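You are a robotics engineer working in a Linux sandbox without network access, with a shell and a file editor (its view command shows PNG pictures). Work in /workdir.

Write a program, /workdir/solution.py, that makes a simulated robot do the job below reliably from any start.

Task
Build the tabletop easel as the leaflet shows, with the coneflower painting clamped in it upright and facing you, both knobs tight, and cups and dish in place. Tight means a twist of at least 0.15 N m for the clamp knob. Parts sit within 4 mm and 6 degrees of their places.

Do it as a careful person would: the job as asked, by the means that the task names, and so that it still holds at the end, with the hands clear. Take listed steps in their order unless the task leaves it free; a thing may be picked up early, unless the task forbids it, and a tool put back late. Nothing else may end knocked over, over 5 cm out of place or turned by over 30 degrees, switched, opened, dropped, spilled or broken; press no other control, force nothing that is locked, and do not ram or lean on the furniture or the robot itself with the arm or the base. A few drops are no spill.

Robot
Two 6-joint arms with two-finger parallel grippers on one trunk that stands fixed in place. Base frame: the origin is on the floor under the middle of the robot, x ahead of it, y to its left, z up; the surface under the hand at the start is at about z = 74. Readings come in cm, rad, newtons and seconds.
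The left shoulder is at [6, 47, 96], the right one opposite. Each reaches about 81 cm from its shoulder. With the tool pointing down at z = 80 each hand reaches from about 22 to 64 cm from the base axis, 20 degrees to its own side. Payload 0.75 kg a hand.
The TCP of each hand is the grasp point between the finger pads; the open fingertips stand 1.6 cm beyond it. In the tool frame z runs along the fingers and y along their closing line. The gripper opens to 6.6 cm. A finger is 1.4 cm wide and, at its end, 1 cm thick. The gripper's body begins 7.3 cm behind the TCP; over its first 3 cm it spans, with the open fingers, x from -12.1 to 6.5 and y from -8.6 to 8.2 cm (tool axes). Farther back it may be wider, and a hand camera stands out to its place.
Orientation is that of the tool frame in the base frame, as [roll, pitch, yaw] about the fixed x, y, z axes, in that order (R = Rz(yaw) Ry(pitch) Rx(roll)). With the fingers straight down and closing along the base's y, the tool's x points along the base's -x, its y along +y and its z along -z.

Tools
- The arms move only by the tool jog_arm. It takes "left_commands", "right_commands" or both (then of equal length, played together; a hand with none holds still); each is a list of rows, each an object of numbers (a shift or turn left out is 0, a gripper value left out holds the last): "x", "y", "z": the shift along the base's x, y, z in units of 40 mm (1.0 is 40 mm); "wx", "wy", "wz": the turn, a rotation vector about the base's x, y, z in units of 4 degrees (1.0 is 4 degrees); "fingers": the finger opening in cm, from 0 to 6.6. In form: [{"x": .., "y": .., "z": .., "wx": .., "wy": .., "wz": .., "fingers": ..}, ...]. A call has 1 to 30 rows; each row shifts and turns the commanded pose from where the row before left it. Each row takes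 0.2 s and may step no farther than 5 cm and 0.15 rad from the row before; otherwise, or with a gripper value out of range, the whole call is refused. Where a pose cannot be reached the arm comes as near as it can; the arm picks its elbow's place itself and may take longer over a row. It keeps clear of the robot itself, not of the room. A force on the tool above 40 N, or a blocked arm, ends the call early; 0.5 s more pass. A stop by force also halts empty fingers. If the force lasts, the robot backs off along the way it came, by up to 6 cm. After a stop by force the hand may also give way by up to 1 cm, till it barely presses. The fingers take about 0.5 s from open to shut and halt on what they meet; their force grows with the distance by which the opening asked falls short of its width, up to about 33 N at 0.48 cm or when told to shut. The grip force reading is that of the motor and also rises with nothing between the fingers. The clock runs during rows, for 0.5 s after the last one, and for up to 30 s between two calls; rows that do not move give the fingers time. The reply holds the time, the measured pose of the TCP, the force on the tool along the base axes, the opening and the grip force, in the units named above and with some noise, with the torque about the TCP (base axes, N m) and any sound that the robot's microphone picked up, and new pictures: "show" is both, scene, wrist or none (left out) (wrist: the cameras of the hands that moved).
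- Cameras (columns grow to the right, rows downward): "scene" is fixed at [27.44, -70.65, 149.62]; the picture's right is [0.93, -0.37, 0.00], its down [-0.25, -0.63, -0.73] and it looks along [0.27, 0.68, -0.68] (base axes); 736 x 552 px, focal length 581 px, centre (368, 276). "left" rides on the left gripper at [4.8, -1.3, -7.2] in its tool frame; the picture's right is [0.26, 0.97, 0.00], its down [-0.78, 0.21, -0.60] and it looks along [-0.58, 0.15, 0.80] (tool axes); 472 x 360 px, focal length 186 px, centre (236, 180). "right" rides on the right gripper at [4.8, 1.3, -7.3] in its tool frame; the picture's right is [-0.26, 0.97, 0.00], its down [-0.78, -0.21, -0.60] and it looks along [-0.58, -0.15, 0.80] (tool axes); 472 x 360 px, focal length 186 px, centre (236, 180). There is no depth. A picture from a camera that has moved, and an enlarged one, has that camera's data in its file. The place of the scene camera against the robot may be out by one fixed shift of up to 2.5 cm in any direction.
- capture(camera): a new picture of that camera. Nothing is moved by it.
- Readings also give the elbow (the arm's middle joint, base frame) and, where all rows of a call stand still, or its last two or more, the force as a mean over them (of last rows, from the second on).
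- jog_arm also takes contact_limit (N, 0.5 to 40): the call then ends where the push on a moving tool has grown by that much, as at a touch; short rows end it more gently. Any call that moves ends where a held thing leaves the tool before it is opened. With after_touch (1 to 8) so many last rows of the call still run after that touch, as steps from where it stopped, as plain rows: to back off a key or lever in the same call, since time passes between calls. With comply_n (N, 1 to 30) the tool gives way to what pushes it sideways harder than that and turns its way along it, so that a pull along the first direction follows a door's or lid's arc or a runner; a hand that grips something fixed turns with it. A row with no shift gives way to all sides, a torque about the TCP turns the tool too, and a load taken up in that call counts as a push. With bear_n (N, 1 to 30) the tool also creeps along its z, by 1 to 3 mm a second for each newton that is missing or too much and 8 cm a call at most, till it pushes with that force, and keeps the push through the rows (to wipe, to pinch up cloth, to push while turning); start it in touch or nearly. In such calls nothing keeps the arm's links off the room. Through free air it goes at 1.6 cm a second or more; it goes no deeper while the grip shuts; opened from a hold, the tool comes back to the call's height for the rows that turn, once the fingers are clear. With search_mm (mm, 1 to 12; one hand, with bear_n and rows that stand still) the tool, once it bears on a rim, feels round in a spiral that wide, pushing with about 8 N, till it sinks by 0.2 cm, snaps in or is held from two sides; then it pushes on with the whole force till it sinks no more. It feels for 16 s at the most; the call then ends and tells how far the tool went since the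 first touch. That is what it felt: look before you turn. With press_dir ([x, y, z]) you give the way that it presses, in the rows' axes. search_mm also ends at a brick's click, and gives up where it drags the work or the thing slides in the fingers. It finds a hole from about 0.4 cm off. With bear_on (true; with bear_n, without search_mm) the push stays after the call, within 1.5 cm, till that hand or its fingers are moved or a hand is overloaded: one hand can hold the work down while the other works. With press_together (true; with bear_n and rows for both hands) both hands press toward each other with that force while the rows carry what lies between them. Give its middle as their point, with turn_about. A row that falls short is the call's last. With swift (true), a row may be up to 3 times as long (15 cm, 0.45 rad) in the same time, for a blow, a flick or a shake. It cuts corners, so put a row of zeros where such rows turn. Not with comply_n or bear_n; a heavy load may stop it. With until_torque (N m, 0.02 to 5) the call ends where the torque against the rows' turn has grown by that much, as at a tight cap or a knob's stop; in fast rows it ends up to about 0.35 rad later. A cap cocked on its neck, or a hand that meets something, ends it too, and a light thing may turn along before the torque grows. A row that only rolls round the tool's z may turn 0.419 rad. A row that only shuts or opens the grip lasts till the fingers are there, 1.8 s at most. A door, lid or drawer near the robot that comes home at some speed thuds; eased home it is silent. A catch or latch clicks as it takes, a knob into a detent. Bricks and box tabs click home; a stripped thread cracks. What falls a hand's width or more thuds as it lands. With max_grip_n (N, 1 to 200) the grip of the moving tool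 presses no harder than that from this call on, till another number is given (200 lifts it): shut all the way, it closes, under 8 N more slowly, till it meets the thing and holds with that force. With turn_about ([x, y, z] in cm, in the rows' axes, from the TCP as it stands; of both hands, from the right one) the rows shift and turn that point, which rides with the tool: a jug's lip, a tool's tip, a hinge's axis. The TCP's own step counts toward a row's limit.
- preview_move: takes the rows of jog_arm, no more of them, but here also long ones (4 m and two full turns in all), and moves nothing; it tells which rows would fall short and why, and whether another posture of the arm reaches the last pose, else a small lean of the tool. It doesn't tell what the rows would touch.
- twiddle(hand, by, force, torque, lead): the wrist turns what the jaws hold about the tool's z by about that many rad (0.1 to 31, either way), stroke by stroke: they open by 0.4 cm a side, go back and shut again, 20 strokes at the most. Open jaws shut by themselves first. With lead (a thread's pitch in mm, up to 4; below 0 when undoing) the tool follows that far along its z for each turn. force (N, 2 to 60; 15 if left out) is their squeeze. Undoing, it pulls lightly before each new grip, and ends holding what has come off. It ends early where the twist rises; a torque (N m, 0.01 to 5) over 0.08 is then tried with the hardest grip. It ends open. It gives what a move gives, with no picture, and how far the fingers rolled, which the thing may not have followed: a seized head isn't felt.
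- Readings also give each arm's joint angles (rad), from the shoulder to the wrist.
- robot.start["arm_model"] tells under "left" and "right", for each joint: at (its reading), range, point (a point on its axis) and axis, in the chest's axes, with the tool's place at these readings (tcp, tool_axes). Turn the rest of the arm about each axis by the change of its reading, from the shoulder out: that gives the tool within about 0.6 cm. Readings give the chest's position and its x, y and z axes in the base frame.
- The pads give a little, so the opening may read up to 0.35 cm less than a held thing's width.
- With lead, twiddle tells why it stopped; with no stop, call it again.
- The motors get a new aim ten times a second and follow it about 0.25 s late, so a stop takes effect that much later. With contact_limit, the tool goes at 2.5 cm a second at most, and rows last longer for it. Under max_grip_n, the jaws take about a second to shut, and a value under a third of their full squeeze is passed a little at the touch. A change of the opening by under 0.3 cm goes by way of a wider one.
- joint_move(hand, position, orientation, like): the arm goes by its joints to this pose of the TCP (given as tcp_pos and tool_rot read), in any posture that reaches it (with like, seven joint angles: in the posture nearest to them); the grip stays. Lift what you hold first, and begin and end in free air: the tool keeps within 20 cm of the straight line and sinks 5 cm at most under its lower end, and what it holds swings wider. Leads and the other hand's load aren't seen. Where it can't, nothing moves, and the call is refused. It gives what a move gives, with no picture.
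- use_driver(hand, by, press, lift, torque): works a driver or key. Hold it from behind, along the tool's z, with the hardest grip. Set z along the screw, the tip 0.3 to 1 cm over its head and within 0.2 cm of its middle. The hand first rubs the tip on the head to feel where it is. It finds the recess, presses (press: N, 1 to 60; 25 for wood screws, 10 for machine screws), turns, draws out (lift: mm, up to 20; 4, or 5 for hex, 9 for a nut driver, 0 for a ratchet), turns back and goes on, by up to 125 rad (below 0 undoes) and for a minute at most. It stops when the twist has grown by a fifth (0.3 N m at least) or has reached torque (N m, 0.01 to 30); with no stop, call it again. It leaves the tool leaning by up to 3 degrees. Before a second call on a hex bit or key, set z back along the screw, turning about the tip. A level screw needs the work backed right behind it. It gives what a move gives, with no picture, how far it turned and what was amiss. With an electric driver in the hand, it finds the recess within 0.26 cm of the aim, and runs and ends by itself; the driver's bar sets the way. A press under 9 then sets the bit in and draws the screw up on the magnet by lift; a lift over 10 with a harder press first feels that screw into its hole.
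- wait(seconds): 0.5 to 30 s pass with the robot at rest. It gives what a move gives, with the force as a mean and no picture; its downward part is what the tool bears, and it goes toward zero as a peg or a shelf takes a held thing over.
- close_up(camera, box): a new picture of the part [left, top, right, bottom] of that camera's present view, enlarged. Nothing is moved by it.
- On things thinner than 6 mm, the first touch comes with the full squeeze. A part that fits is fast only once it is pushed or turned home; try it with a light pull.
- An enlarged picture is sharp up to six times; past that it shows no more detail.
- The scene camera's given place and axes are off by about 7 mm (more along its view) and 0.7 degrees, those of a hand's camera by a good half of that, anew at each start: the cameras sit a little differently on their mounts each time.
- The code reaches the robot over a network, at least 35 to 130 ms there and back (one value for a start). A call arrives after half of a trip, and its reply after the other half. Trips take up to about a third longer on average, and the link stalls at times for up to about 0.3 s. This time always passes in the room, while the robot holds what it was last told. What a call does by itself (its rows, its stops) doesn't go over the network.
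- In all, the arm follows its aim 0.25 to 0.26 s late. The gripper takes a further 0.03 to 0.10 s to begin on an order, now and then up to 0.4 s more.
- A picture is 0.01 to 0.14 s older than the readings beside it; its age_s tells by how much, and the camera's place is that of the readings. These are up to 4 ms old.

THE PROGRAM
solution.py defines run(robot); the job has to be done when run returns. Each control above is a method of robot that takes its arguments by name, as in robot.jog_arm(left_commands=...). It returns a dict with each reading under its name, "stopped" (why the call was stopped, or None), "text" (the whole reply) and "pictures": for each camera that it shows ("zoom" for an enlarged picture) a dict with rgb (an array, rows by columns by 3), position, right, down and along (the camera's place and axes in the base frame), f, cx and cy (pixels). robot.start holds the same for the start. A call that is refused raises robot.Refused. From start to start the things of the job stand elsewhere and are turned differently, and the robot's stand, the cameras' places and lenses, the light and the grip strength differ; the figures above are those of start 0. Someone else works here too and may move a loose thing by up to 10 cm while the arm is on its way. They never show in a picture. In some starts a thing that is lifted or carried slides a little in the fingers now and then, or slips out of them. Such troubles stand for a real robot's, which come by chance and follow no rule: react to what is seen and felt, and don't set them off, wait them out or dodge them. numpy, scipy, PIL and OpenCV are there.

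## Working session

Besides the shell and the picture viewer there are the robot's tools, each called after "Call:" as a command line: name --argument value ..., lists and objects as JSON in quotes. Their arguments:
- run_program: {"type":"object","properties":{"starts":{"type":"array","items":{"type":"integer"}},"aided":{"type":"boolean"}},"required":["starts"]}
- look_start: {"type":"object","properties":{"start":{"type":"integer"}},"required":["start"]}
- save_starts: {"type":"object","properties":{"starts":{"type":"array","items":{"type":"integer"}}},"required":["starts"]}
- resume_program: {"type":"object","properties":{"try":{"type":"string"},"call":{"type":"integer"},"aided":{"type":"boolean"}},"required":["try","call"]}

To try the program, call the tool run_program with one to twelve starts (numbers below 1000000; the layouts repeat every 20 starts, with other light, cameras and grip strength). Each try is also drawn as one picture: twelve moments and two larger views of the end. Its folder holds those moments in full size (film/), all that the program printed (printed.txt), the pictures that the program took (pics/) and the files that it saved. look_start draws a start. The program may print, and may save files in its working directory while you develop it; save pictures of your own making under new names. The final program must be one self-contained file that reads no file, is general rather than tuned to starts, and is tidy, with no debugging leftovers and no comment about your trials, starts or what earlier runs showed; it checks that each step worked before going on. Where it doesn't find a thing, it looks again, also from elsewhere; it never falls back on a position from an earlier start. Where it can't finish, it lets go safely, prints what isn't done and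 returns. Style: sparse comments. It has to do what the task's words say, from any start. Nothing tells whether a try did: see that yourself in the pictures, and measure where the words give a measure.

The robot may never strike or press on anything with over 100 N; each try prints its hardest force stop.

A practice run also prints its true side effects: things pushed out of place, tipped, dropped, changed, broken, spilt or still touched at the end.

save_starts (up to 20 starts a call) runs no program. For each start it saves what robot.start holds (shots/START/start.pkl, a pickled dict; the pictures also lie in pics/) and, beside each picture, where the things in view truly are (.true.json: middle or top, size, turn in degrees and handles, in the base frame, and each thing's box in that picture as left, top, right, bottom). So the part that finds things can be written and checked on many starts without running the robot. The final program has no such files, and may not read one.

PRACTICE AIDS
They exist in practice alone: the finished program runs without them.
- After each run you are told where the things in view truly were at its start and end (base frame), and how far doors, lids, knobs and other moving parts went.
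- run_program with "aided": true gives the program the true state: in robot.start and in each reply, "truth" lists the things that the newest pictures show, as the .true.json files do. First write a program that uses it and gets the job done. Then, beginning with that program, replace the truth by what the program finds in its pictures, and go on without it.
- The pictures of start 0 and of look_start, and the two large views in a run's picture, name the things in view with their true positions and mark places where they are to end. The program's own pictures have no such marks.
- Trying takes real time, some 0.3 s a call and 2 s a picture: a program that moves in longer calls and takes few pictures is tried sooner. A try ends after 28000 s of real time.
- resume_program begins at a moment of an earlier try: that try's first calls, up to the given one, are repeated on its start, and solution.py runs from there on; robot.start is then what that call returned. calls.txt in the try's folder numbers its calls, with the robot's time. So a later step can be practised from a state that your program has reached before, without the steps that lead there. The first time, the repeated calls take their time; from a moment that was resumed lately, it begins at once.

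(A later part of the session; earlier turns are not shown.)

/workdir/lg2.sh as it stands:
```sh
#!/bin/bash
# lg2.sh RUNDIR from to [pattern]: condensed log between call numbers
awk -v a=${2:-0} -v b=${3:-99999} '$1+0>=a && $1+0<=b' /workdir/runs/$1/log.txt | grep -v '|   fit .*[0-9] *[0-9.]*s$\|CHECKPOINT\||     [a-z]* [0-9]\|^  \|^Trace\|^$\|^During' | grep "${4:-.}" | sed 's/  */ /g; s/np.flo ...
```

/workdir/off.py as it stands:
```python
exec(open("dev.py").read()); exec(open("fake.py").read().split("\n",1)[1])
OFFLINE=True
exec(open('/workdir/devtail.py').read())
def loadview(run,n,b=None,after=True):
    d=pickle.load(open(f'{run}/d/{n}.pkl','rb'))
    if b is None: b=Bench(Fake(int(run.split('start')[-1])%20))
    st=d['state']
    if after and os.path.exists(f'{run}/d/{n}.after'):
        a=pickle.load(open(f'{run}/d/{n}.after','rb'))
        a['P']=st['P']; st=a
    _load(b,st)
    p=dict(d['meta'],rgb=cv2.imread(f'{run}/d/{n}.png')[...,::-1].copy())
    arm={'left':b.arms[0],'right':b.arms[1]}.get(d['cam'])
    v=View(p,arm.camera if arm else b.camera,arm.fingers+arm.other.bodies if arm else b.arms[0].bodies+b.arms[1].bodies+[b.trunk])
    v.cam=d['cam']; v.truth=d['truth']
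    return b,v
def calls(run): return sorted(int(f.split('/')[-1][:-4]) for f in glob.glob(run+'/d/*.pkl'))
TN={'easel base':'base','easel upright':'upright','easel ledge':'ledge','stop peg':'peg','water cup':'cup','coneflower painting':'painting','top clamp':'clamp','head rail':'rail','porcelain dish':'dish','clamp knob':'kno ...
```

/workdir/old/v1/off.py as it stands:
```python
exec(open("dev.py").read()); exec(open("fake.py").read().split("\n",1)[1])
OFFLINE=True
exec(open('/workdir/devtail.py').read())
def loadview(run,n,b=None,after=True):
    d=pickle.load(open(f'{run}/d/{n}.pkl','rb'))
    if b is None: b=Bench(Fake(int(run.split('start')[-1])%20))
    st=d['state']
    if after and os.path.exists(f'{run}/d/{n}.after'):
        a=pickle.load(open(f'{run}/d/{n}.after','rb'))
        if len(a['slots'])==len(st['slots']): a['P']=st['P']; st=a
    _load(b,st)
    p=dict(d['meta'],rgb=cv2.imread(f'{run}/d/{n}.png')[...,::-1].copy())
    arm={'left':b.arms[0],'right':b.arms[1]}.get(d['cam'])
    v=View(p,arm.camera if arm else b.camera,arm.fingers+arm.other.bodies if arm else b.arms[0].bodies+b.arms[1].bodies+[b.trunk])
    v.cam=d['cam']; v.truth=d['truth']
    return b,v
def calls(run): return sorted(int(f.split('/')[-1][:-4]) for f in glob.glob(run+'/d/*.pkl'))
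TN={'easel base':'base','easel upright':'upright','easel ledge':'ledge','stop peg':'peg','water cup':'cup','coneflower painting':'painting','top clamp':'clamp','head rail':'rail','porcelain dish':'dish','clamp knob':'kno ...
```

Call:
run_program --starts '[1,8,14,17,18,19,21,28,38,39]'

```text
start 1: the program ran to its end; ended at 691 s after 513 calls; force stops 0; side effects: none; picture: runs/025_start1/film.png
truly, at the start (base frame, cm): easel base middle [44.5, -6.6, 78.3], turned -91.0 degrees; easel upright middle [48.6, 13.2, 76.6], turned -91.0 degrees; stop peg middle [64.1, 9.8, 76.8], turned 42.0 degrees; water cup middle [67.1, 34.3, 76.9], turned -63.0 degrees; easel upright middle [48.6, 8.2, 76.6], turned -91.0 degrees; stop peg middle [70.6, -34.5, 75.7], turned -66.0 degrees; water cup middle [53.5, 39.3, 75.8], turned 31.0 degrees; easel ledge middle [34.6, -39.5, 76.2], turned 88.0 degrees; coneflower painting middle [61.1, 22.4, 75.3], turned -163.0 degrees; top clamp middle [53.0, -35.9, 75.9], turned -23.0 degrees; head rail middle [64.7, -31.8, 75.7], turned -85.0 degrees; porcelain dish middle [69.3, -12.4, 75.5], turned 9.0 degrees; clamp knob middle [48.0, 17.5, 75.9], turned 148.0 degrees; clamp knob middle [58.7, -23.2, 75.9], turned 69.0 degrees; easel board middle [50.2, -6.7, 75.6], turned -91.0 degrees
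truly, at the end (base frame, cm): easel base middle [44.6, -6.6, 78.3], turned -91.0 degrees; easel upright middle [48.7, 13.2, 76.6], turned -91.0 degrees; stop peg middle [64.1, 9.7, 76.8], turned 42.0 degrees; water cup middle [67.9, 37.3, 76.3], turned -86.0 degrees; easel upright middle [48.6, 8.2, 76.6], turned -91.0 degrees; stop peg middle [70.6, -34.5, 75.7], turned -66.0 degrees; water cup middle [53.2, 40.7, 75.8], turned 35.0 degrees; easel ledge middle [34.6, -39.6, 76.2], turned 87.0 degrees; coneflower painting middle [57.7, 30.4, 75.3], turned -174.0 degrees; top clamp middle [53.0, -36.0, 75.9], turned -23.0 degrees; head rail middle [64.7, -31.8, 75.7], turned -86.0 degrees; porcelain dish middle [69.3, -12.4, 75.5], turned 9.0 degrees; clamp knob middle [48.0, 17.5, 75.9], turned 148.0 degrees; clamp knob middle [58.7, -23.2, 75.9], turned 68.0 degrees

start 8: the program ran to its end; ended at 512 s after 336 calls; force stops 1, the hardest at 40 N; side effects: none; picture: runs/025_start8/film.png
truly, at the start (base frame, cm): easel base middle [39.8, -1.0, 78.3], turned -90.0 degrees; easel upright middle [43.7, 18.9, 76.6], turned -90.0 degrees; stop peg middle [43.6, -14.2, 76.8], turned 72.0 degrees; water cup middle [59.2, 42.2, 76.5], turned 174.0 degrees; easel upright middle [43.7, 13.9, 76.6], turned -90.0 degrees; stop peg middle [61.9, 13.5, 76.8], turned -48.0 degrees; water cup middle [34.4, 39.1, 76.9], turned 29.0 degrees; easel ledge middle [34.3, -31.2, 76.2], turned -80.0 degrees; coneflower painting middle [47.9, 42.9, 75.1], turned 72.0 degrees; top clamp middle [51.8, -32.5, 75.9], turned 74.0 degrees; head rail middle [72.0, -23.5, 74.6], turned -146.0 degrees; porcelain dish middle [35.4, -16.9, 76.0], turned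 49.0 degrees; clamp knob middle [54.7, -2.4, 75.9], turned 160.0 degrees; clamp knob middle [63.5, -4.7, 74.8], turned 117.0 degrees; easel board middle [45.5, -1.0, 75.6], turned -90.0 degrees; tabletop easel leaflet middle [74.7, 32.5, 87.3], turned -90.0 degrees
truly, at the end (base frame, cm): easel base middle [39.9, -1.3, 78.3], turned -90.0 degrees; easel upright middle [43.8, 18.6, 76.6], turned -90.0 degrees; stop peg middle [44.4, -14.6, 75.8], turned 9.0 degrees; water cup middle [59.2, 42.0, 76.4], turned 173.0 degrees; easel upright middle [43.8, 13.6, 76.6], turned -90.0 degrees; stop peg middle [62.0, 13.1, 76.8], turned -48.0 degrees; water cup middle [34.5, 38.9, 76.9], turned 29.0 degrees; easel ledge middle [34.2, -31.4, 76.2], turned -80.0 degrees; coneflower painting middle [47.8, 48.7, 74.2], turned 90.0 degrees; top clamp middle [51.7, -32.8, 75.9], turned 74.0 degrees; head rail middle [72.0, -23.5, 74.6], turned -146.0 degrees; porcelain dish middle [35.4, -17.1, 76.0], turned 49.0 degrees; clamp knob middle [54.7, -2.7, 75.9], turned 160.0 degrees; clamp knob middle [63.5, -4.7, 74.8], turned 117.0 degrees

start 14: the program ran to its end; ended at 340 s after 205 calls; force stops 0; side effects: none; picture: runs/025_start14/film.png
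truly, at the start (base frame, cm): easel base middle [39.9, -1.0, 78.3], turned -90.0 degrees; easel upright middle [43.7, 18.9, 76.6], turned -90.0 degrees; stop peg middle [65.2, 27.8, 75.7], turned -175.0 degrees; water cup middle [63.4, 17.4, 76.5], turned 77.0 degrees; easel upright middle [43.7, 13.9, 76.6], turned -90.0 degrees; stop peg middle [64.0, -16.0, 75.7], turned 70.0 degrees; water cup middle [50.7, 29.3, 76.9], turned 79.0 degrees; easel ledge middle [32.2, -30.3, 76.2], turned 65.0 degrees; coneflower painting middle [50.6, 42.1, 75.2], turned 95.0 degrees; top clamp middle [42.5, -24.5, 76.7], turned -90.0 degrees; head rail middle [65.8, -32.1, 74.6], turned 87.0 degrees; porcelain dish middle [67.4, -8.0, 74.9], turned 57.0 degrees; clamp knob middle [26.9, -0.1, 74.8], turned -157.0 degrees; clamp knob middle [64.2, 5.3, 75.2], turned -93.0 degrees; easel board middle [45.5, -1.0, 75.6], turned -90.0 degrees; tabletop easel leaflet middle [78.4, 36.2, 87.3], turned -90.0 degrees
truly, at the end (base frame, cm): easel base middle [39.9, -1.0, 78.3], turned -90.0 degrees; easel upright middle [43.7, 18.9, 76.6], turned -90.0 degrees; stop peg middle [65.2, 27.8, 75.7], turned -175.0 degrees; water cup middle [63.4, 17.4, 76.4], turned 77.0 degrees; easel upright middle [43.7, 13.9, 76.6], turned -90.0 degrees; stop peg middle [64.0, -16.0, 75.7], turned 70.0 degrees; water cup middle [50.5, 22.5, 76.9], turned 75.0 degrees; easel ledge middle [32.2, -30.3, 76.2], turned 65.0 degrees; coneflower painting middle [50.7, 32.7, 75.3], turned 87.0 degrees; top clamp middle [42.5, -24.5, 76.7], turned -90.0 degrees; head rail middle [65.8, -32.1, 74.6], turned 87.0 degrees; porcelain dish middle [67.4, -8.0, 74.9], turned 57.0 degrees; clamp knob middle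 [26.9, -0.1, 74.8], turned -157.0 degrees; clamp knob middle [64.2, 5.3, 75.2], turned -93.0 degrees

start 17: the program ran to its end; ended at 436 s after 270 calls; force stops 1, the hardest at 44 N; side effects: none; picture: runs/025_start17/film.png
truly, at the start (base frame, cm): easel base middle [38.9, 4.3, 78.3], turned -90.0 degrees; easel upright middle [42.6, 24.2, 76.6], turned -90.0 degrees; stop peg middle [59.5, -18.2, 76.8], turned 120.0 degrees; water cup middle [58.7, 39.7, 76.9], turned 84.0 degrees; easel upright middle [42.6, 19.2, 76.6], turned -90.0 degrees; stop peg middle [40.1, 31.1, 76.8], turned 158.0 degrees; water cup middle [60.1, 25.7, 76.9], turned 175.0 degrees; easel ledge middle [31.6, -19.3, 76.2], turned -90.0 degrees; coneflower painting middle [43.8, 47.1, 75.2], turned -41.0 degrees; top clamp middle [41.7, -19.2, 76.7], turned -90.0 degrees; head rail middle [51.4, -20.5, 75.7], turned -119.0 degrees; porcelain dish middle [64.8, -4.1, 75.5], turned -143.0 degrees; clamp knob middle [65.5, 32.8, 74.8], turned 176.0 degrees; clamp knob middle [54.2, -6.7, 75.9], turned 112.0 degrees; easel board middle [44.5, 4.3, 75.6], turned -90.0 degrees
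truly, at the end (base frame, cm): easel base middle [38.9, 4.3, 78.3], turned -90.0 degrees; easel upright middle [42.6, 24.2, 76.6], turned -90.0 degrees; stop peg middle [59.5, -18.2, 76.8], turned 120.0 degrees; water cup middle [65.3, 36.1, 76.1], turned 89.0 degrees; easel upright middle [42.6, 19.2, 76.6], turned -90.0 degrees; stop peg middle [40.1, 31.1, 76.8], turned 158.0 degrees; water cup middle [60.1, 25.7, 76.9], turned 175.0 degrees; easel ledge middle [31.6, -19.3, 76.2], turned -90.0 degrees; coneflower painting middle [59.1, 43.6, 75.3], turned -176.0 degrees; top clamp middle [41.7, -19.2, 76.7], turned -90.0 degrees; head rail middle [51.4, -20.5, 75.7], turned -119.0 degrees; porcelain dish middle [64.8, -4.1, 75.5], turned -143.0 degrees; clamp knob middle [65.5, 32.8, 74.8], turned 176.0 degrees; clamp knob middle [54.2, -6.7, 75.9], turned 112.0 degrees

start 18: the program ran to its end; ended at 509 s after 301 calls; force stops 2, the hardest at 40 N; side effects: none; picture: runs/025_start18/film.png
truly, at the start (base frame, cm): easel base middle [38.3, 8.2, 78.3], turned 10.0 degrees; easel upright middle [43.7, 28.9, 76.6], turned -90.0 degrees; stop peg middle [58.8, 24.3, 76.8], turned 141.0 degrees; water cup middle [59.7, 37.9, 76.9], turned -38.0 degrees; easel upright middle [43.7, 23.9, 76.6], turned -90.0 degrees; stop peg middle [61.4, -14.0, 76.8], turned 59.0 degrees; water cup middle [65.2, 13.2, 75.8], turned -167.0 degrees; easel ledge middle [32.4, -14.5, 76.2], turned -90.0 degrees; coneflower painting middle [50.2, 54.9, 75.0], turned -97.0 degrees; top clamp middle [39.6, -20.5, 75.9], turned 90.0 degrees; head rail middle [50.0, -17.8, 75.7], turned -101.0 degrees; porcelain dish middle [64.7, -5.0, 75.5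], turned -127.0 degrees; clamp knob middle [55.0, 10.3, 75.9], turned 112.0 degrees; clamp knob middle [54.3, -3.3, 75.9], turned -30.0 degrees; easel board middle [45.5, 9.0, 75.6], turned -90.0 degrees
truly, at the end (base frame, cm): easel base middle [38.3, 8.2, 78.3], turned 10.0 degrees; easel upright middle [43.7, 28.9, 76.6], turned -90.0 degrees; stop peg middle [58.8, 24.3, 76.8], turned 141.0 degrees; water cup middle [59.7, 37.9, 76.9], turned -38.0 degrees; easel upright middle [43.7, 23.9, 76.6], turned -90.0 degrees; stop peg middle [61.4, -14.0, 76.8], turned 59.0 degrees; water cup middle [65.2, 13.2, 75.8], turned -167.0 degrees; easel ledge middle [32.5, -14.5, 76.2], turned -90.0 degrees; coneflower painting middle [49.7, 58.6, 74.8], turned -104.0 degrees; top clamp middle [39.6, -20.5, 75.9], turned 90.0 degrees; head rail middle [50.0, -17.8, 75.7], turned -101.0 degrees; porcelain dish middle [64.7, -5.0, 75.5], turned -127.0 degrees; clamp knob middle [55.0, 10.3, 75.9], turned 112.0 degrees; clamp knob middle [54.3, -3.3, 75.9], turned -30.0 degrees
EXC .park(arm)
    ~~~~~~~~~^^^^^
  File "solution.py", line 1243, in park
    self.travel(arm, arm.home)
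    ~~~~~~~~~~~^^^^^^^^^^^^^^^
  File "solution.py", line 1231, in travel
    raise Mishap('the %s arm did not get to its place' % arm.name)
<run_path>.Mishap: the left arm did not get to its place

start 19: the program ran to its end; ended at 421 s after 256 calls; force stops 1, the hardest at 40 N; side effects: none; picture: runs/025_start19/film.png
truly, at the start (base frame, cm): easel base middle [39.8, 9.0, 78.3], turned -90.0 degrees; easel upright middle [43.7, 28.9, 76.6], turned -90.0 degrees; stop peg middle [62.4, -11.2, 75.7], turned 174.0 degrees; water cup middle [53.3, 14.5, 76.9], turned 84.0 degrees; easel upright middle [43.7, 23.9, 76.6], turned -90.0 degrees; stop peg middle [46.3, 33.9, 76.8], turned 69.0 degrees; water cup middle [64.0, 22.9, 76.3], turned 124.0 degrees; easel ledge middle [33.7, -15.0, 76.2], turned 112.0 degrees; coneflower painting middle [47.8, 55.8, 74.8], turned 3.0 degrees; top clamp middle [42.5, -14.5, 76.7], turned -90.0 degrees; head rail middle [49.5, -14.5, 75.7], turned -90.0 degrees; porcelain dish middle [65.9, -17.1, 75.5], turned -158.0 degrees; clamp knob middle [60.6, -4.8, 75.9], turned 78.0 degrees; clamp knob middle [66.3, -6.7, 74.8], turned -156.0 degrees; easel board middle [45.5, 9.0, 75.6], turned -90.0 degrees
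truly, at the end (base frame, cm): easel base middle [39.8, 9.0, 78.3], turned -90.0 degrees; easel upright middle [43.7, 28.9, 76.6], turned -90.0 degrees; stop peg middle [62.4, -11.2, 75.7], turned 174.0 degrees; water cup middle [53.3, 14.5, 76.9], turned 84.0 degrees; easel upright middle [43.7, 23.9, 76.6], turned -90.0 degrees; stop peg middle [46.3, 33.9, 76.8], turned 69.0 degrees; water cup middle [64.0, 22.9, 76.3], turned 124.0 degrees; easel ledge middle [33.7, -15.0, 76.2], turned 112.0 degrees; coneflower painting middle [47.9, 56.5, 74.2], turned 0.0 degrees; top clamp middle [42.5, -14.5, 76.7], turned -90.0 degrees; head rail middle [49.5, -14.5, 75.7], turned -90.0 degrees; porcelain dish middle [65.9, -16.8, 75.4], turned -157.0 degrees; clamp knob middle [60.6, -4.8, 75.9], turned 78.0 degrees; clamp knob middle [66.3, -6.7, 74.8], turned -156.0 degrees

start 21: the program ran to its end; ended at 587 s after 369 calls; force stops 1, the hardest at 40 N; side effects: none; picture: runs/025_start21/film.png
truly, at the start (base frame, cm): easel base middle [44.5, -6.6, 78.3], turned -91.0 degrees; easel upright middle [48.6, 13.2, 76.6], turned -91.0 degrees; stop peg middle [64.1, 9.8, 76.8], turned 42.0 degrees; water cup middle [67.1, 34.3, 76.9], turned -63.0 degrees; easel upright middle [48.6, 8.2, 76.6], turned -91.0 degrees; stop peg middle [70.6, -34.5, 75.7], turned -66.0 degrees; water cup middle [53.5, 39.3, 75.8], turned 31.0 degrees; easel ledge middle [34.6, -39.5, 76.2], turned 88.0 degrees; coneflower painting middle [61.1, 22.4, 75.3], turned -163.0 degrees; top clamp middle [53.0, -35.9, 75.9], turned -23.0 degrees; head rail middle [64.7, -31.8, 75.7], turned -85.0 degrees; porcelain dish middle [69.3, -12.4, 75.5], turned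 9.0 degrees; clamp knob middle [48.0, 17.5, 75.9], turned 148.0 degrees; clamp knob middle [58.7, -23.2, 75.9], turned 69.0 degrees; easel board middle [50.2, -6.7, 75.6], turned -91.0 degrees
truly, at the end (base frame, cm): easel base middle [44.7, -6.8, 78.3], turned -91.0 degrees; easel upright middle [48.9, 13.1, 76.6], turned -91.0 degrees; stop peg middle [64.4, 9.5, 76.8], turned 42.0 degrees; water cup middle [67.8, 37.2, 75.8], turned -116.0 degrees; easel upright middle [48.9, 8.1, 76.6], turned -91.0 degrees; stop peg middle [70.6, -34.5, 75.7], turned -66.0 degrees; water cup middle [53.2, 40.4, 75.8], turned 33.0 degrees; easel ledge middle [34.6, -39.6, 76.2], turned 87.0 degrees; coneflower painting middle [58.0, 32.1, 75.3], turned -167.0 degrees; top clamp middle [53.0, -36.1, 75.9], turned -23.0 degrees; head rail middle [64.8, -32.1, 75.7], turned -86.0 degrees; porcelain dish middle [69.4, -12.5, 75.5], turned 10.0 degrees; clamp knob middle [48.3, 17.4, 75.9], turned 147.0 degrees; clamp knob middle [58.8, -23.4, 75.9], turned 68.0 degrees

start 28: the program ran to its end; ended at 505 s after 307 calls; force stops 1, the hardest at 40 N; side effects: none; picture: runs/025_start28/film.png
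truly, at the start (base frame, cm): easel base middle [39.8, -1.0, 78.3], turned -90.0 degrees; easel upright middle [43.7, 18.9, 76.6], turned -90.0 degrees; stop peg middle [43.6, -14.2, 76.8], turned 72.0 degrees; water cup middle [59.2, 42.2, 76.5], turned 174.0 degrees; easel upright middle [43.7, 13.9, 76.6], turned -90.0 degrees; stop peg middle [61.9, 13.5, 76.8], turned -48.0 degrees; water cup middle [34.4, 39.1, 76.9], turned 29.0 degrees; easel ledge middle [34.3, -31.2, 76.2], turned -80.0 degrees; coneflower painting middle [47.9, 42.9, 75.1], turned 72.0 degrees; top clamp middle [51.8, -32.5, 75.9], turned 74.0 degrees; head rail middle [72.0, -23.5, 74.6], turned -146.0 degrees; porcelain dish middle [35.4, -16.9, 76.0], turned 49.0 degrees; clamp knob middle [54.7, -2.4, 75.9], turned 160.0 degrees; clamp knob middle [63.5, -4.7, 74.8], turned 117.0 degrees; easel board middle [45.5, -1.0, 75.6], turned -90.0 degrees
truly, at the end (base frame, cm): easel base middle [39.9, -1.6, 78.3], turned -91.0 degrees; easel upright middle [44.0, 18.3, 76.6], turned -91.0 degrees; stop peg middle [43.4, -14.2, 75.8], turned 7.0 degrees; water cup middle [59.3, 41.9, 76.4], turned 174.0 degrees; easel upright middle [43.9, 13.3, 76.6], turned -91.0 degrees; stop peg middle [61.6, 14.7, 75.8], turned 15.0 degrees; water cup middle [34.8, 38.6, 76.9], turned 29.0 degrees; easel ledge middle [34.1, -31.7, 76.2], turned -80.0 degrees; coneflower painting middle [48.4, 48.3, 74.2], turned 89.0 degrees; top clamp middle [51.6, -33.2, 75.9], turned 74.0 degrees; head rail middle [72.0, -23.5, 74.6], turned -146.0 degrees; porcelain dish middle [35.3, -17.4, 76.0], turned 49.0 degrees; clamp knob middle [54.8, -3.1, 75.9], turned 159.0 degrees; clamp knob middle [63.5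, -4.7, 74.8], turned 117.0 degrees

start 38: the program ran to its end; ended at 449 s after 257 calls; force stops 1, the hardest at 40 N; side effects: te painting is still touched; picture: runs/025_start38/film.png
truly, at the start (base frame, cm): easel base middle [38.3, 8.2, 78.3], turned 10.0 degrees; easel upright middle [43.7, 28.9, 76.6], turned -90.0 degrees; stop peg middle [58.8, 24.3, 76.8], turned 141.0 degrees; water cup middle [59.7, 37.9, 76.9], turned -38.0 degrees; easel upright middle [43.7, 23.9, 76.6], turned -90.0 degrees; stop peg middle [61.4, -14.0, 76.8], turned 60.0 degrees; water cup middle [65.2, 13.2, 75.8], turned -167.0 degrees; easel ledge middle [32.5, -14.5, 76.2], turned -90.0 degrees; coneflower painting middle [50.2, 54.9, 75.0], turned -97.0 degrees; top clamp middle [39.6, -20.5, 75.9], turned 90.0 degrees; head rail middle [50.0, -17.8, 75.7], turned -101.0 degrees; porcelain dish middle [64.7, -5.0, 75.5], turned -127.0 degrees; clamp knob middle [55.0, 10.3, 75.9], turned 112.0 degrees; clamp knob middle [54.3, -3.3, 75.9], turned -30.0 degrees; easel board middle [45.5, 9.0, 75.6], turned -90.0 degrees
truly, at the end (base frame, cm): easel base middle [38.3, 8.2, 78.3], turned 10.0 degrees; easel upright middle [43.7, 28.9, 76.6], turned -90.0 degrees; stop peg middle [58.8, 24.3, 76.8], turned 141.0 degrees; water cup middle [59.7, 37.9, 76.9], turned -38.0 degrees; easel upright middle [43.7, 23.9, 76.6], turned -90.0 degrees; stop peg middle [61.4, -14.0, 76.8], turned 60.0 degrees; water cup middle [65.2, 13.2, 75.8], turned -167.0 degrees; easel ledge middle [32.5, -14.5, 76.2], turned -90.0 degrees; coneflower painting middle [27.2, 45.8, 107.9], turned -169.0 degrees; top clamp middle [39.6, -20.5, 75.9], turned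 90.0 degrees; head rail middle [50.0, -17.8, 75.7], turned -101.0 degrees; porcelain dish middle [64.7, -5.0, 75.5], turned -127.0 degrees; clamp knob middle [55.0, 10.3, 75.9], turned 112.0 degrees; clamp knob middle [54.3, -3.3, 75.9], turned -30.0 degrees

start 39: the program ran to its end; ended at 484 s after 288 calls; force stops 0; side effects: none; picture: runs/025_start39/film.png
truly, at the start (base frame, cm): easel base middle [39.8, 9.0, 78.3], turned -90.0 degrees; easel upright middle [43.7, 28.9, 76.6], turned -90.0 degrees; stop peg middle [62.4, -11.2, 75.7], turned 174.0 degrees; water cup middle [53.3, 14.5, 76.9], turned 84.0 degrees; easel upright middle [43.7, 23.9, 76.6], turned -90.0 degrees; stop peg middle [46.3, 33.9, 76.8], turned 69.0 degrees; water cup middle [64.0, 22.8, 76.3], turned 124.0 degrees; easel ledge middle [33.7, -15.0, 76.2], turned 112.0 degrees; coneflower painting middle [47.8, 55.8, 74.8], turned 3.0 degrees; top clamp middle [42.5, -14.5, 76.7], turned -90.0 degrees; head rail middle [49.5, -14.5, 75.7], turned -90.0 degrees; porcelain dish middle [65.9, -17.1, 75.5], turned -158.0 degrees; clamp knob middle [60.6, -4.8, 75.9], turned 78.0 degrees; clamp knob middle [66.3, -6.7, 74.8], turned -156.0 degrees; easel board middle [45.5, 9.0, 75.6], turned -90.0 degrees
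truly, at the end (base frame, cm): easel base middle [39.9, 9.0, 78.3], turned -90.0 degrees; easel upright middle [43.7, 28.9, 76.6], turned -90.0 degrees; stop peg middle [62.4, -11.2, 75.7], turned 174.0 degrees; water cup middle [53.3, 14.5, 76.9], turned 84.0 degrees; easel upright middle [43.7, 23.9, 76.6], turned -90.0 degrees; stop peg middle [46.3, 33.9, 76.8], turned 69.0 degrees; water cup middle [64.1, 22.8, 76.3], turned 124.0 degrees; easel ledge middle [33.7, -15.0, 76.2], turned 112.0 degrees; coneflower painting middle [48.2, 56.5, 74.2], turned 0.0 degrees; top clamp middle [42.5, -14.5, 76.7], turned -90.0 degrees; head rail middle [49.5, -14.5, 75.7], turned -90.0 degrees; porcelain dish middle [65.9, -16.9, 75.4], turned -157.0 degrees; clamp knob middle [60.6, -4.8, 75.9], turned 78.0 degrees; clamp knob middle [66.3, -6.7, 74.8], turned -156.0 degrees
```

```bash
cd /workdir; for s in 1 21 14 17; do echo == $s; W=130 ./lg2.sh 025_start$s 0 9999 'TRIAL\|SHOVE\|shoved\|RESULT\|MISHAP\|gap\|STOP\|FETCH\|deepen' | head -40; done
```

```text
== 1
42 97| TRIAL 0 at [10.62 29.27 0.27] up [-1. 0. 0.01]
45 102| SHOVE painting 17.5 left 6.2 [10.6 29.27 0.27 9.81 31.75 0.2 ]
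59 120| shoved to [ 9.75 31.39 0.24] [-1. 0. 0.]
59 120| SHOVE painting 15.4 left 6.2 [ 9.75 31.39 0.24 9.07 33.9 0.2 ]
75 139| shoved to [ 9.16 33.68 0.23] [-1. 0. 0.]
75 139| SHOVE painting 12.3 left 6.2 [ 9.16 33.68 0.23 8.56 36.21 0.2 ]
93 161| shoved to [ 8.66 36.03 0.23] [-1. 0. 0.]
93 161| SHOVE painting 9.4 left 6.2 [ 8.66 36.03 0.23 8.15 38.58 0.2 ]
110 182| shoved to [ 8.17 38. 0.22] [-1. 0. 0.]
110 182| SHOVE painting 7.8 left 3.6 [ 8.17 38. 0.22 7.95 39.29 0.2 ]
123 196| shoved to [ 8.02 38.59 0.21] [-1. 0. 0.]
157 239| gap 0.00 for 0.40
159 243| MISHAP the painting was not gripped
168 249| TRIAL 1 at [ 8.18 37.06 0.23] up [-1. 0. 0.]
172 265| SHOVE painting 8.0 left 3.6 [ 8.2 37.05 0.19 7.95 38.32 0.2 ]
188 287| shoved to [ 7.96 38.19 0.21] [-1. 0. 0.]
188 287| SHOVE painting 7.9 left 3.6 [ 7.96 38.19 0.21 7.7 39.47 0.2 ]
204 307| shoved to [ 7.75 38.84 0.22] [-1. 0. 0.]
238 350| gap 0.01 for 0.40
240 353| MISHAP the painting was not gripped
249 360| TRIAL 2 at [ 7.89 37.22 0.24] up [-1. 0. 0.]
253 373| SHOVE painting 7.9 left 3.6 [ 7.9 37.21 0.2 7.67 38.49 0.2 ]
268 393| shoved to [ 7.77 37.83 0.21] [-1. 0. 0.]
268 393| SHOVE painting 7.8 left 3.6 [ 7.77 37.83 0.21 7.56 39.11 0.2 ]
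282 409| shoved to [ 7.51 38.73 0.21] [-1. 0. 0.]
317 452| gap 0.00 for 0.40
319 455| MISHAP the painting was not gripped
328 461| TRIAL 3 at [ 7.7 36.93 0.24] up [-1. 0. 0.]
332 472| SHOVE painting 9.3 left 6.2 [ 7.71 36.92 0.2 7.37 39.5 0.2 ]
346 490| shoved to [ 7.29 40.49 0.22] [-1. 0. 0.]
380 534| gap 0.01 for 0.40
382 537| MISHAP the painting was not gripped
391 544| TRIAL 4 at [ 7.25 38.79 0.24] up [-1. 0. 0.]
421 585| gap 0.03 for 0.40
423 588| MISHAP the painting was not gripped
432 594| TRIAL 5 at [ 7.3 37.29 0.24] up [-1. 0. 0.]
436 603| SHOVE painting 6.9 left 3.6 [ 7.3 37.28 0.2 7.11 38.56 0.2 ]
451 622| shoved to [ 7.18 37.77 0.22] [-1. 0. 0.]
451 622| SHOVE painting 6.8 left 3.6 [ 7.18 37.77 0.22 7. 39.06 0.2 ]
468 640| shoved to [ 7.09 38.85 0.2 ] [-1. 0. 0.]
== 21
39 101| TRIAL 0 at [10.67 29.23 0.19] up [-1. 0. 0.]
43 106| SHOVE painting 17.5 left 6.2 [10.66 29.21 0.18 9.87 31.69 0.2 ]
56 128| STOP stopped in row 1 (left hand): the force on the tool passed its limit at 40 N (the readings are from after the stop); 
56 128| MISHAP stopped in row 1 (left hand): the force on the tool passed its limit at 40 N (the readings are from after the stop)
63 136| TRIAL 1 at [10.02 32.55 0.22] up [-1. 0. 0.]
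67 147| SHOVE painting 13.9 left 6.2 [10.02 32.56 0.19 9.3 35.06 0.2 ]
81 166| shoved to [ 9.23 34.4 0.2 ] [-1. 0. 0.]
81 166| SHOVE painting 12.3 left 6.2 [ 9.23 34.4 0.2 8.67 36.94 0.2 ]
95 184| shoved to [ 8.73 37.7 0.2 ] [-1. -0. 0.]
95 184| SHOVE painting 7.9 left 3.6 [ 8.73 37.7 0.2 8.51 38.98 0.2 ]
108 200| shoved to [ 8.48 39.54 0.19] [-1. -0. 0.]
141 250| gap 0.00 for 0.40
143 254| MISHAP the painting was not gripped
150 260| TRIAL 2 at [ 8.62 37.83 0.21] up [-1. 0. 0.]
154 272| SHOVE painting 8.0 left 3.6 [ 8.65 37.85 0.19 8.31 39.1 0.2 ]
168 292| shoved to [ 8.35 38.53 0.2 ] [-1. -0. 0.]
201 340| gap 0.01 for 0.40
203 343| MISHAP the painting was not gripped
210 350| TRIAL 3 at [ 8.55 37. 0.21] up [-1. 0. 0.]
214 361| SHOVE painting 9.4 left 6.2 [ 8.54 37.02 0.2 7.86 39.53 0.2 ]
229 384| shoved to [ 7.67 40.09 0.19] [-1. -0. 0.]
263 435| gap 0.01 for 0.40
265 438| MISHAP the painting was not gripped
272 445| TRIAL 4 at [ 7.63 38.53 0.21] up [-1. 0. 0.]
301 490| gap 0.00 for 0.40
303 494| MISHAP the painting was not gripped
310 500| TRIAL 5 at [ 7.67 37.04 0.21] up [-1. 0. 0.]
314 510| SHOVE painting 7.3 left 6.2 [ 7.66 37.04 0.2 7.06 39.57 0.2 ]
327 529| shoved to [ 7.06 40.58 0.2 ] [-1. -0. 0.]
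360 576| gap 0.00 for 0.40
362 579| MISHAP the painting was not gripped
== 14
41 98| TRIAL 0 at [ 5.15 43.18 0.08] up [-0.99 0.11 0.01]
45 103| SHOVE painting 9.7 left 6.2 [ 5.15 43.16 0.09 5.37 40.57 0.2 ]
58 120| shoved to [ 5.34 38.71 0.2 ] [-1. 0. -0.]
94 171| gap 0.32 for 0.40
97 174| RESULT overlap 2.07 gap 0.31
108 190| TRIAL 1 at [ 5.55 36.24 0.2 ] up [-1. 0. 0.]
135 236| gap 0.30 for 0.40
138 238| RESULT overlap 2.11 gap 0.28
153 271| TRIAL 2 at [ 5.23 33.75 0.22] up [-1. -0. -0.]
157 278| MISHAP the painting can be neither gripped nor pushed
166 287| TRIAL 3 at [ 5.23 33.76 0.22] up [-1. 0. 0.]
170 295| MISHAP the painting can be neither gripped nor pushed
179 304| TRIAL 4 at [ 5.24 33.77 0.21] up [-1. 0. -0.]
183 312| MISHAP the painting can be neither gripped nor pushed
192 321| TRIAL 5 at [ 5.23 33.76 0.21] up [-1. 0. -0.]
196 329| MISHAP the painting can be neither gripped nor pushed
== 17
37 82| TRIAL 0 at [-0.51 42.86 0.27] up [-1. -0.07 -0.07]
41 87| SHOVE painting 8.1 left 6.2 [-0.51 42.87 0.27 1.45 41.17 0.2 ]
55 106| shoved to [ 2.74 40.38 0.24] [-1. -0. 0.]
72 131| STOP stopped in row 8 (left hand): the force on the tool passed its limit at 44 N (the readings are from after the stop); 
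72 131| MISHAP stopped in row 8 (left hand): the force on the tool passed its limit at 44 N (the readings are from after the stop)
79 138| TRIAL 1 at [ 2.75 40.36 0.26] up [-1. -0. 0.]
107 178| gap 0.31 for 0.40
110 180| RESULT overlap 2.01 gap 0.31
120 200| TRIAL 2 at [ 4.74 38.66 0.52] up [-0.99 -0.01 -0.11]
136 228| gap 0.86 for 0.40
138 231| MISHAP the painting was not gripped
146 242| TRIAL 3 at [ 5.3 37.93 0.52] up [-0.99 -0.01 -0.12]
162 271| gap 0.85 for 0.40
164 274| MISHAP the painting was not gripped
172 285| TRIAL 4 at [ 6.09 37.5 0.52] up [-0.99 -0.01 -0.11]
187 316| gap 0.39 for 0.40
190 319| RESULT overlap -0.11 gap 0.3
203 341| deepened to -0.24 0.27
217 354| MISHAP the painting is not in the hand as it should be
233 388| TRIAL 5 at [15.39 41.97 0.21] up [-1. 0. 0.]
261 425| gap 0.00 for 0.40
263 429| MISHAP the painting was not gripped
```

```bash
cd /workdir; for s in 8 28 18 38 19 39; do echo == $s; W=130 ./lg2.sh 025_start$s 0 9999 'TRIAL\|SHOVE\|shoved\|RESULT\|MISHAP\|gap\|STOP\|FETCH\|deepen' | head -30; done
```

```text
== 8
41 95| TRIAL 0 at [ 2.5 44.05 -0.08] up [-1. 0.09 -0.03]
45 100| SHOVE painting 12.5 left 6.2 [ 2.48 43.99 -0.01 3.29 46.45 0.03]
58 116| shoved to [ 4. 49. -0.26] [-1. 0.06 -0.02]
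58 116| SHOVE painting 10.8 left 6.2 [ 4. 49. -0.26 4.76 51.49 -0.9 ]
66 130| STOP stopped in row 1 (left hand): the force on the tool passed its limit at 40 N (the readings are from after the stop); 
66 130| MISHAP stopped in row 1 (left hand): the force on the tool passed its limit at 40 N (the readings are from after the stop)
76 136| TRIAL 1 at [ 4.95 52.06 -0.91] up [-1. 0. -0.]
80 146| SHOVE painting 7.5 left 6.2 [ 4.96 52.08 -0.91 2.71 50.53 -0.91]
97 169| shoved to [ 4.56 51.06 -0.94] [-1. 0. -0.]
97 169| SHOVE painting 6.9 left 4.9 [ 4.56 51.06 -0.94 2.25 50.25 -0.94]
110 186| MISHAP the painting has gone
120 196| TRIAL 2 at [ 4.3 51.11 -1.03] up [-1. -0. -0.]
124 209| SHOVE painting 7.1 left 4.4 [ 4.24 50.98 -0.91 2.25 50.25 -0.91]
138 228| shoved to [ 4.07 50.9 -0.93] [-1. 0. 0.]
138 228| SHOVE painting 6.8 left 4.1 [ 4.07 50.9 -0.93 2.3 50.25 -0.93]
151 247| shoved to [ 3.81 50.71 -0.94] [-1. 0. -0.]
151 247| SHOVE painting 6.7 left 3.5 [ 3.81 50.71 -0.94 2.31 50.25 -0.94]
165 265| shoved to [ 3.7 50.72 -1.02] [-1. 0. -0.]
201 323| gap 0.00 for 0.40
203 326| MISHAP the painting was not gripped
213 332| TRIAL 3 at [ 2.14 49.4 -0.23] up [-1. 0.04 -0. ]
244 388| gap 0.00 for 0.40
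246 391| MISHAP the painting was not gripped
256 396| TRIAL 4 at [ 2.3 49.85 -0.87] up [-1. 0.01 0. ]
285 446| gap 0.00 for 0.40
287 449| MISHAP the painting was not gripped
297 455| TRIAL 5 at [ 2.25 49.82 -0.84] up [-1. 0. -0.]
324 501| gap 0.02 for 0.40
326 504| MISHAP the painting was not gripped
== 28
44 100| TRIAL 0 at [ 2.52 44.08 -0.05] up [-1. 0.09 -0.03]
48 104| SHOVE painting 12.5 left 6.2 [ 2.48 43.96 0.01 3.3 46.43 0.03]
56 118| STOP stopped in row 1 (left hand): the force on the tool passed its limit at 40 N (the readings are from after the stop); 
56 118| MISHAP stopped in row 1 (left hand): the force on the tool passed its limit at 40 N (the readings are from after the stop)
65 124| TRIAL 1 at [ 2.99 45.5 0.25] up [-1. 0.08 -0.03]
69 133| SHOVE painting 11.7 left 6.2 [ 3.23 46.11 -0.09 3.99 48.6 -0.12]
87 156| shoved to [ 3.7 48.13 -0.26] [-1. 0.07 -0.02]
87 156| SHOVE painting 11.1 left 6.2 [ 3.7 48.13 -0.26 4.38 50.64 -0.22]
100 170| shoved to [ 4.58 51.83 -0.91] [-1. 0. -0.]
100 170| SHOVE painting 7.2 left 6.2 [ 4.58 51.83 -0.91 2.4 50.27 -0.91]
113 192| MISHAP the painting has gone
122 202| TRIAL 2 at [ 4.23 51.07 -0.93] up [-1. -0. -0.]
126 214| SHOVE painting 7.0 left 4.3 [ 4.18 51.04 -0.9 2.5 50.25 -0.9 ]
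142 236| shoved to [ 4.2 50.07 -0.91] [-1. 0. -0.]
178 318| gap 0.00 for 0.40
180 321| MISHAP the painting was not gripped
189 326| TRIAL 3 at [ 2.71 48.8 -0.24] up [-1. 0.04 -0.01]
220 384| gap 0.00 for 0.40
222 388| MISHAP the painting was not gripped
231 394| TRIAL 4 at [ 3. 49.47 -0.93] up [-1. 0.01 -0.01]
258 439| gap 0.00 for 0.40
260 443| MISHAP the painting was not gripped
269 448| TRIAL 5 at [ 2.92 49.33 -0.86] up [-1. 0. -0.]
296 494| gap 0.00 for 0.40
298 498| MISHAP the painting was not gripped
== 18
43 100| TRIAL 0 at [ 4.72 45.98 -0.06] up [-1. -0.08 0.01]
47 109| SHOVE painting 11.9 left 6.2 [ 4.7 45.98 0.02 5.01 48.56 -0.19]
57 123| STOP stopped in row 1 (left hand): the force on the tool passed its limit at 40 N (the readings are from after the stop); 
57 123| MISHAP stopped in row 1 (left hand): the force on the tool passed its limit at 40 N (the readings are from after the stop)
66 134| TRIAL 1 at [ 4.74 46.17 0.05] up [-1. -0.09 0.01]
70 143| SHOVE painting 11.9 left 6.2 [ 4.78 46.21 -0.01 5.07 48.79 -0.2 ]
83 159| shoved to [ 4.91 48.43 -0.17] [-1. -0.07 0.01]
83 159| SHOVE painting 11.2 left 6.2 [ 4.91 48.43 -0.17 5.23 51.01 -0.9 ]
96 173| shoved to [ 5.13 50.39 -0.33] [-1. -0.06 0.01]
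138 241| gap 0.00 for 0.40
140 244| MISHAP the painting was not gripped
149 254| TRIAL 2 at [ 4.67 49.22 -0.2 ] up [-1. -0.06 0.01]
154 269| SHOVE painting 10.8 left 3.6 [ 4.67 49.23 -0.17 4.89 50.51 -0.32]
168 286| shoved to [ 4.67 49.84 -0.25] [-1. -0.06 0.01]
208 353| gap 0.00 for 0.40
210 356| MISHAP the painting was not gripped
219 366| TRIAL 3 at [ 4.5 49.8 -0.31] up [-1. -0.05 0.02]
224 380| MISHAP no way was found to bring the painting to its place
233 394| TRIAL 4 at [ 4.29 48.9 -0.23] up [-1. -0.06 0.02]
266 449| gap 0.01 for 0.40
268 452| MISHAP the painting was not gripped
277 462| TRIAL 5 at [ 3.82 48.04 -0.16] up [-1. -0.07 0.02]
281 474| SHOVE painting 11.1 left 6.2 [ 3.82 48.05 -0.15 4.47 50.57 -0.27]
294 494| STOP stopped in row 1 (left hand): the force on the tool passed its limit at 40 N (the readings are from after the stop);
294 494| MISHAP stopped in row 1 (left hand): the force on the tool passed its limit at 40 N (the readings are from after the stop
== 38
41 106| TRIAL 0 at [ 4.65 45.94 0.09] up [-1. -0.08 0.02]
44 111| SHOVE painting 8.6 left 6.2 [ 4.66 45.93 0.05 4.34 43.35 0.12]
55 126| shoved to [ 7.15 44.14 0.17] [-0.99 -0.01 -0.12]
55 126| SHOVE painting 7.4 left 6.2 [ 7.15 44.14 0.17 6.79 41.57 0.2 ]
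58 133| SHOVE painting 7.2 left 6.2 [ 4.36 42.11 0.2 3.97 39.54 0.2 ]
66 147| STOP stopped in row 1 (left hand): the force on the tool passed its limit at 40 N (the readings are from after the stop); 
66 147| MISHAP stopped in row 1 (left hand): the force on the tool passed its limit at 40 N (the readings are from after the stop)
75 154| TRIAL 1 at [ 4.28 42.08 0.22] up [-1. 0. 0.]
105 198| gap 0.01 for 0.40
107 201| MISHAP the painting was not gripped
117 207| TRIAL 2 at [ 3.95 38.45 0.22] up [-1. 0. 0.]
146 254| gap 0.35 for 0.40
148 256| RESULT overlap 1.64 gap 0.31
163 288| TRIAL 3 at [ 3.36 32.11 0.18] up [-1. -0.01 -0. ]
175 310| gap 0.47 for 0.40
177 313| RESULT overlap 0.07 gap 0.3
187 328| deepened to 0.74 0.28
192 344| MISHAP the painting is not where it was
203 357| TRIAL 4 at [-17.64 38.02 31.14] up [-0.01 0.95 -0.33]
203 357| RESULT overlap 0.17 gap 0.28
213 376| deepened to 0.77 0.31
219 389| MISHAP the painting is not where it was
230 402| TRIAL 5 at [-19.33 37.64 31.18] up [-0.02 0.92 -0.39]
230 402| RESULT overlap 1.57 gap 0.31
240 421| deepened to 1.11 0.31
246 434| MISHAP the painting is not where it was
== 19
39 100| TRIAL 0 at [ 2.43 46.91 -0.43] up [-0.99 0. -0.1 ]
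43 105| SHOVE painting 6.6 left 3.6 [ 2.41 46.87 -0.41 2.35 48.16 -0.9 ]
56 119| shoved to [ 2.24 49.92 -0.95] [-1. -0. -0.]
56 119| SHOVE painting 6.9 left 6.2 [ 2.24 49.92 -0.95 2.48 47.85 -0.9 ]
64 136| STOP stopped in row 1 (left hand): the force on the tool passed its limit at 40 N (the readings are from after the stop); 
64 136| MISHAP stopped in row 1 (left hand): the force on the tool passed its limit at 40 N (the readings are from after the stop)
70 142| TRIAL 1 at [ 2.36 48.08 -0.91] up [-1. -0. -0.]
101 192| gap 0.02 for 0.40
103 195| MISHAP the painting was not gripped
109 201| TRIAL 2 at [ 2.56 47.49 -0.92] up [-1. -0. -0.]
139 249| gap 0.00 for 0.40
141 252| MISHAP the painting was not gripped
147 258| TRIAL 3 at [ 2.54 47.48 -0.93] up [-1. -0. -0.]
176 304| gap 0.00 for 0.40
178 308| MISHAP the painting was not gripped
184 313| TRIAL 4 at [ 2.54 47.47 -0.93] up [-1. -0. -0.]
211 357| gap 0.00 for 0.40
213 360| MISHAP the painting was not gripped
219 366| TRIAL 5 at [ 2.53 47.48 -0.93] up [-1. -0. -0.]
248 412| gap 0.02 for 0.40
250 415| MISHAP the painting was not gripped
== 39
42 100| TRIAL 0 at [ 2.24 46.9 -0.14] up [-0.99 -0. -0.1 ]
47 109| SHOVE painting 6.5 left 3.6 [ 2.24 46.88 -0.13 2.17 48.17 -0.9 ]
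65 130| shoved to [ 2.35 47.89 -0.85] [-1. -0. 0.]
70 144| MISHAP the left arm did not get to its place
77 146| TRIAL 1 at [ 2.39 47.89 -0.86] up [-1. -0. 0.]
110 201| gap 0.01 for 0.40
112 205| MISHAP the painting was not gripped
121 214| TRIAL 2 at [ 2.67 47.57 -0.86] up [-1. -0. 0.]
153 269| gap 0.00 for 0.40
155 272| MISHAP the painting was not gripped
164 282| TRIAL 3 at [ 2.69 47.56 -0.86] up [-1. -0. 0.]
192 332| gap 0.01 for 0.40
194 336| MISHAP the painting was not gripped
203 345| TRIAL 4 at [ 2.7 47.56 -0.86] up [-1. 0. 0.]
235 402| gap 0.00 for 0.40
237 406| MISHAP the painting was not gripped
246 416| TRIAL 5 at [ 2.7 47.56 -0.86] up [-1. 0. 0.]
277 469| gap 0.00 for 0.40
279 472| MISHAP the painting was not gripped
```

```bash
cd /workdir; cat show.py | head -40; W=150 ./lg2.sh 025_start1 124 158; W=150 ./lg2.sh 025_start14 59 95;  W=150 ./lg2.sh 025_start19 110 140
```

```text
exec(open("off.py").read())
# show.py run cols scale calls... : pictures with fitted outlines
run=sorted(glob.glob('runs/'+sys.argv[1]+'*'))[0]; ims=[]
for n in sys.argv[4:]:
    raw=n.endswith('r'); b,v=loadview(run,int(n.rstrip('rb')),after=not n.endswith('b'))
    im=draw(v,[] if raw else b.parts,b.blockers(),gap=4); cv2.putText(im,n,(3,16),0,.6,(0,255,255),2); ims.append(cv2.resize(im,(472,360),interpolation=cv2.INTER_AREA) if float(sys.argv[3])<=1 else im)
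cv2.imwrite('v/a.png',mont(ims,int(sys.argv[2]),min(float(sys.argv[3]),1)))
130 202| PLAN painting [('10.5', 'l', 'tuple'), ('inf', 'l', 'NoneType'), ('inf', 'r', 'NoneType')]
130 202| hold left [0. 0. 0.8] z [0. 0. 1.] under [1.7]
139 220| touch down [ 0.19 0.03 -0.06] [-9.6 -0.2 6. ]
141 222| peep slant 47 off [0.29 0.13 0.07] [-6.3 0.5 3.9]
143 224| peep slant 46 off [-0.08 0.02 -0.25] [ 7.2 0.4 -6.4]
145 226| peep slant 43 off [-0.05 -0.1 -0.29] [12.9 0.1 -6.7]
147 228| peep slant 42 off [ 0.06 0.07 -0.33] [ 2.2 -0.4 -7.2]
149 230| peep slant 46 off [ 0.05 0.13 -0.39] [ 1.4 0.3 -6.4]
151 233| peep slant 54 off [-0.1 0.06 -0.37] [ 5.4 0. -6. ]
153 235| peep slant 60 off [ 0.1 0.1 -0.04] [-14. 3.6 1.4]
155 237| peep slant 64 off [ 0.09 0.08 -0.04] [-14.4 3.6 1.9]
157 239| gap 0.00 for 0.40
65 127| PLAN painting [('10.4', 'l', 'tuple'), ('inf', 'l', 'NoneType'), ('inf', 'r', 'NoneType')]
65 127| hold left [ 0. -7.2 3.5] z [0. 1. 0.] under [1.7]
76 150| touch down [-0.11 -0.05 -0.07] [-14.3 -3.8 10. ]
78 152| peep slant 47 off [0.03 0.89 0. ] [11. 6.6 -4.1]
80 154| peep slant 46 off [-0.28 0.01 -0.21] [ 4.9 1.2 -6.6]
82 157| peep slant 43 off [-0.21 0. -0.28] [11.8 3.6 -8.2]
84 159| peep slant 42 off [-0.27 0.05 -0.23] [ 4.6 1.7 -5.4]
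86 162| peep slant 46 off [-0.03 0.12 -0.24] [ 4.9 2.3 -5.7]
88 164| peep slant 54 off [-0.06 0.11 -0.13] [ 4.5 0.6 -6.2]
90 167| peep slant 60 off [ 0.04 0.09 -0.12] [-0.3 0.8 -6.7]
92 169| peep slant 64 off [-0.13 0.09 -0.18] [-8.6 1.9 0.4]
94 171| gap 0.32 for 0.40
121 221| touch down [ 0.1 -0. -0.13] [-7.3 -3.2 7.4]
123 224| peep slant 78 off [-0.25 1.03 -0.08] [ 9.1 7.7 -5.7]
125 226| peep slant 76 off [ 0.04 -0.11 -0.01] [-1.3 -1.2 -6.9]
127 229| peep slant 68 off [ 0. -0.07 -0.09] [ 0.5 -1. -7.4]
129 232| peep slant 56 off [ 0. -0.08 -0.06] [-7.4 -3.5 0.2]
131 235| peep slant 41 off [-0.02 -0.1 -0.05] [-8.8 -5.2 2.4]
133 238| peep slant 24 off [-0.05 -0.07 0. ] [-7.9 -6.1 2.9]
135 242| peep slant 45 off [-0.05 0. 0.02] [10.9 5.9 -4.1]
137 246| peep slant 66 off [-0.05 0.07 -0. ] [11.5 4.2 -3.8]
139 249| gap 0.00 for 0.40
```

```bash
cd /workdir; python show.py 025_start1 4 1 141r 143r 145r 147r 149r 151r 153r 155r; cp v/a.png v/b.png; python show.py 025_start14 4 1 78r 80r 82r 84r 86r 88r 90r 92r; cp v/a.png v/c.png; python show.py 025_start19 4 1 123r 125r 127r 129r 131r 133r 135r 137r; ls runs/025_start1/d | head -3; ls -d runs/025_start1*
```

```text
10.after
10.pkl
10.png
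runs/025_start1
runs/025_start14
runs/025_start17
runs/025_start18
runs/025_start19
```

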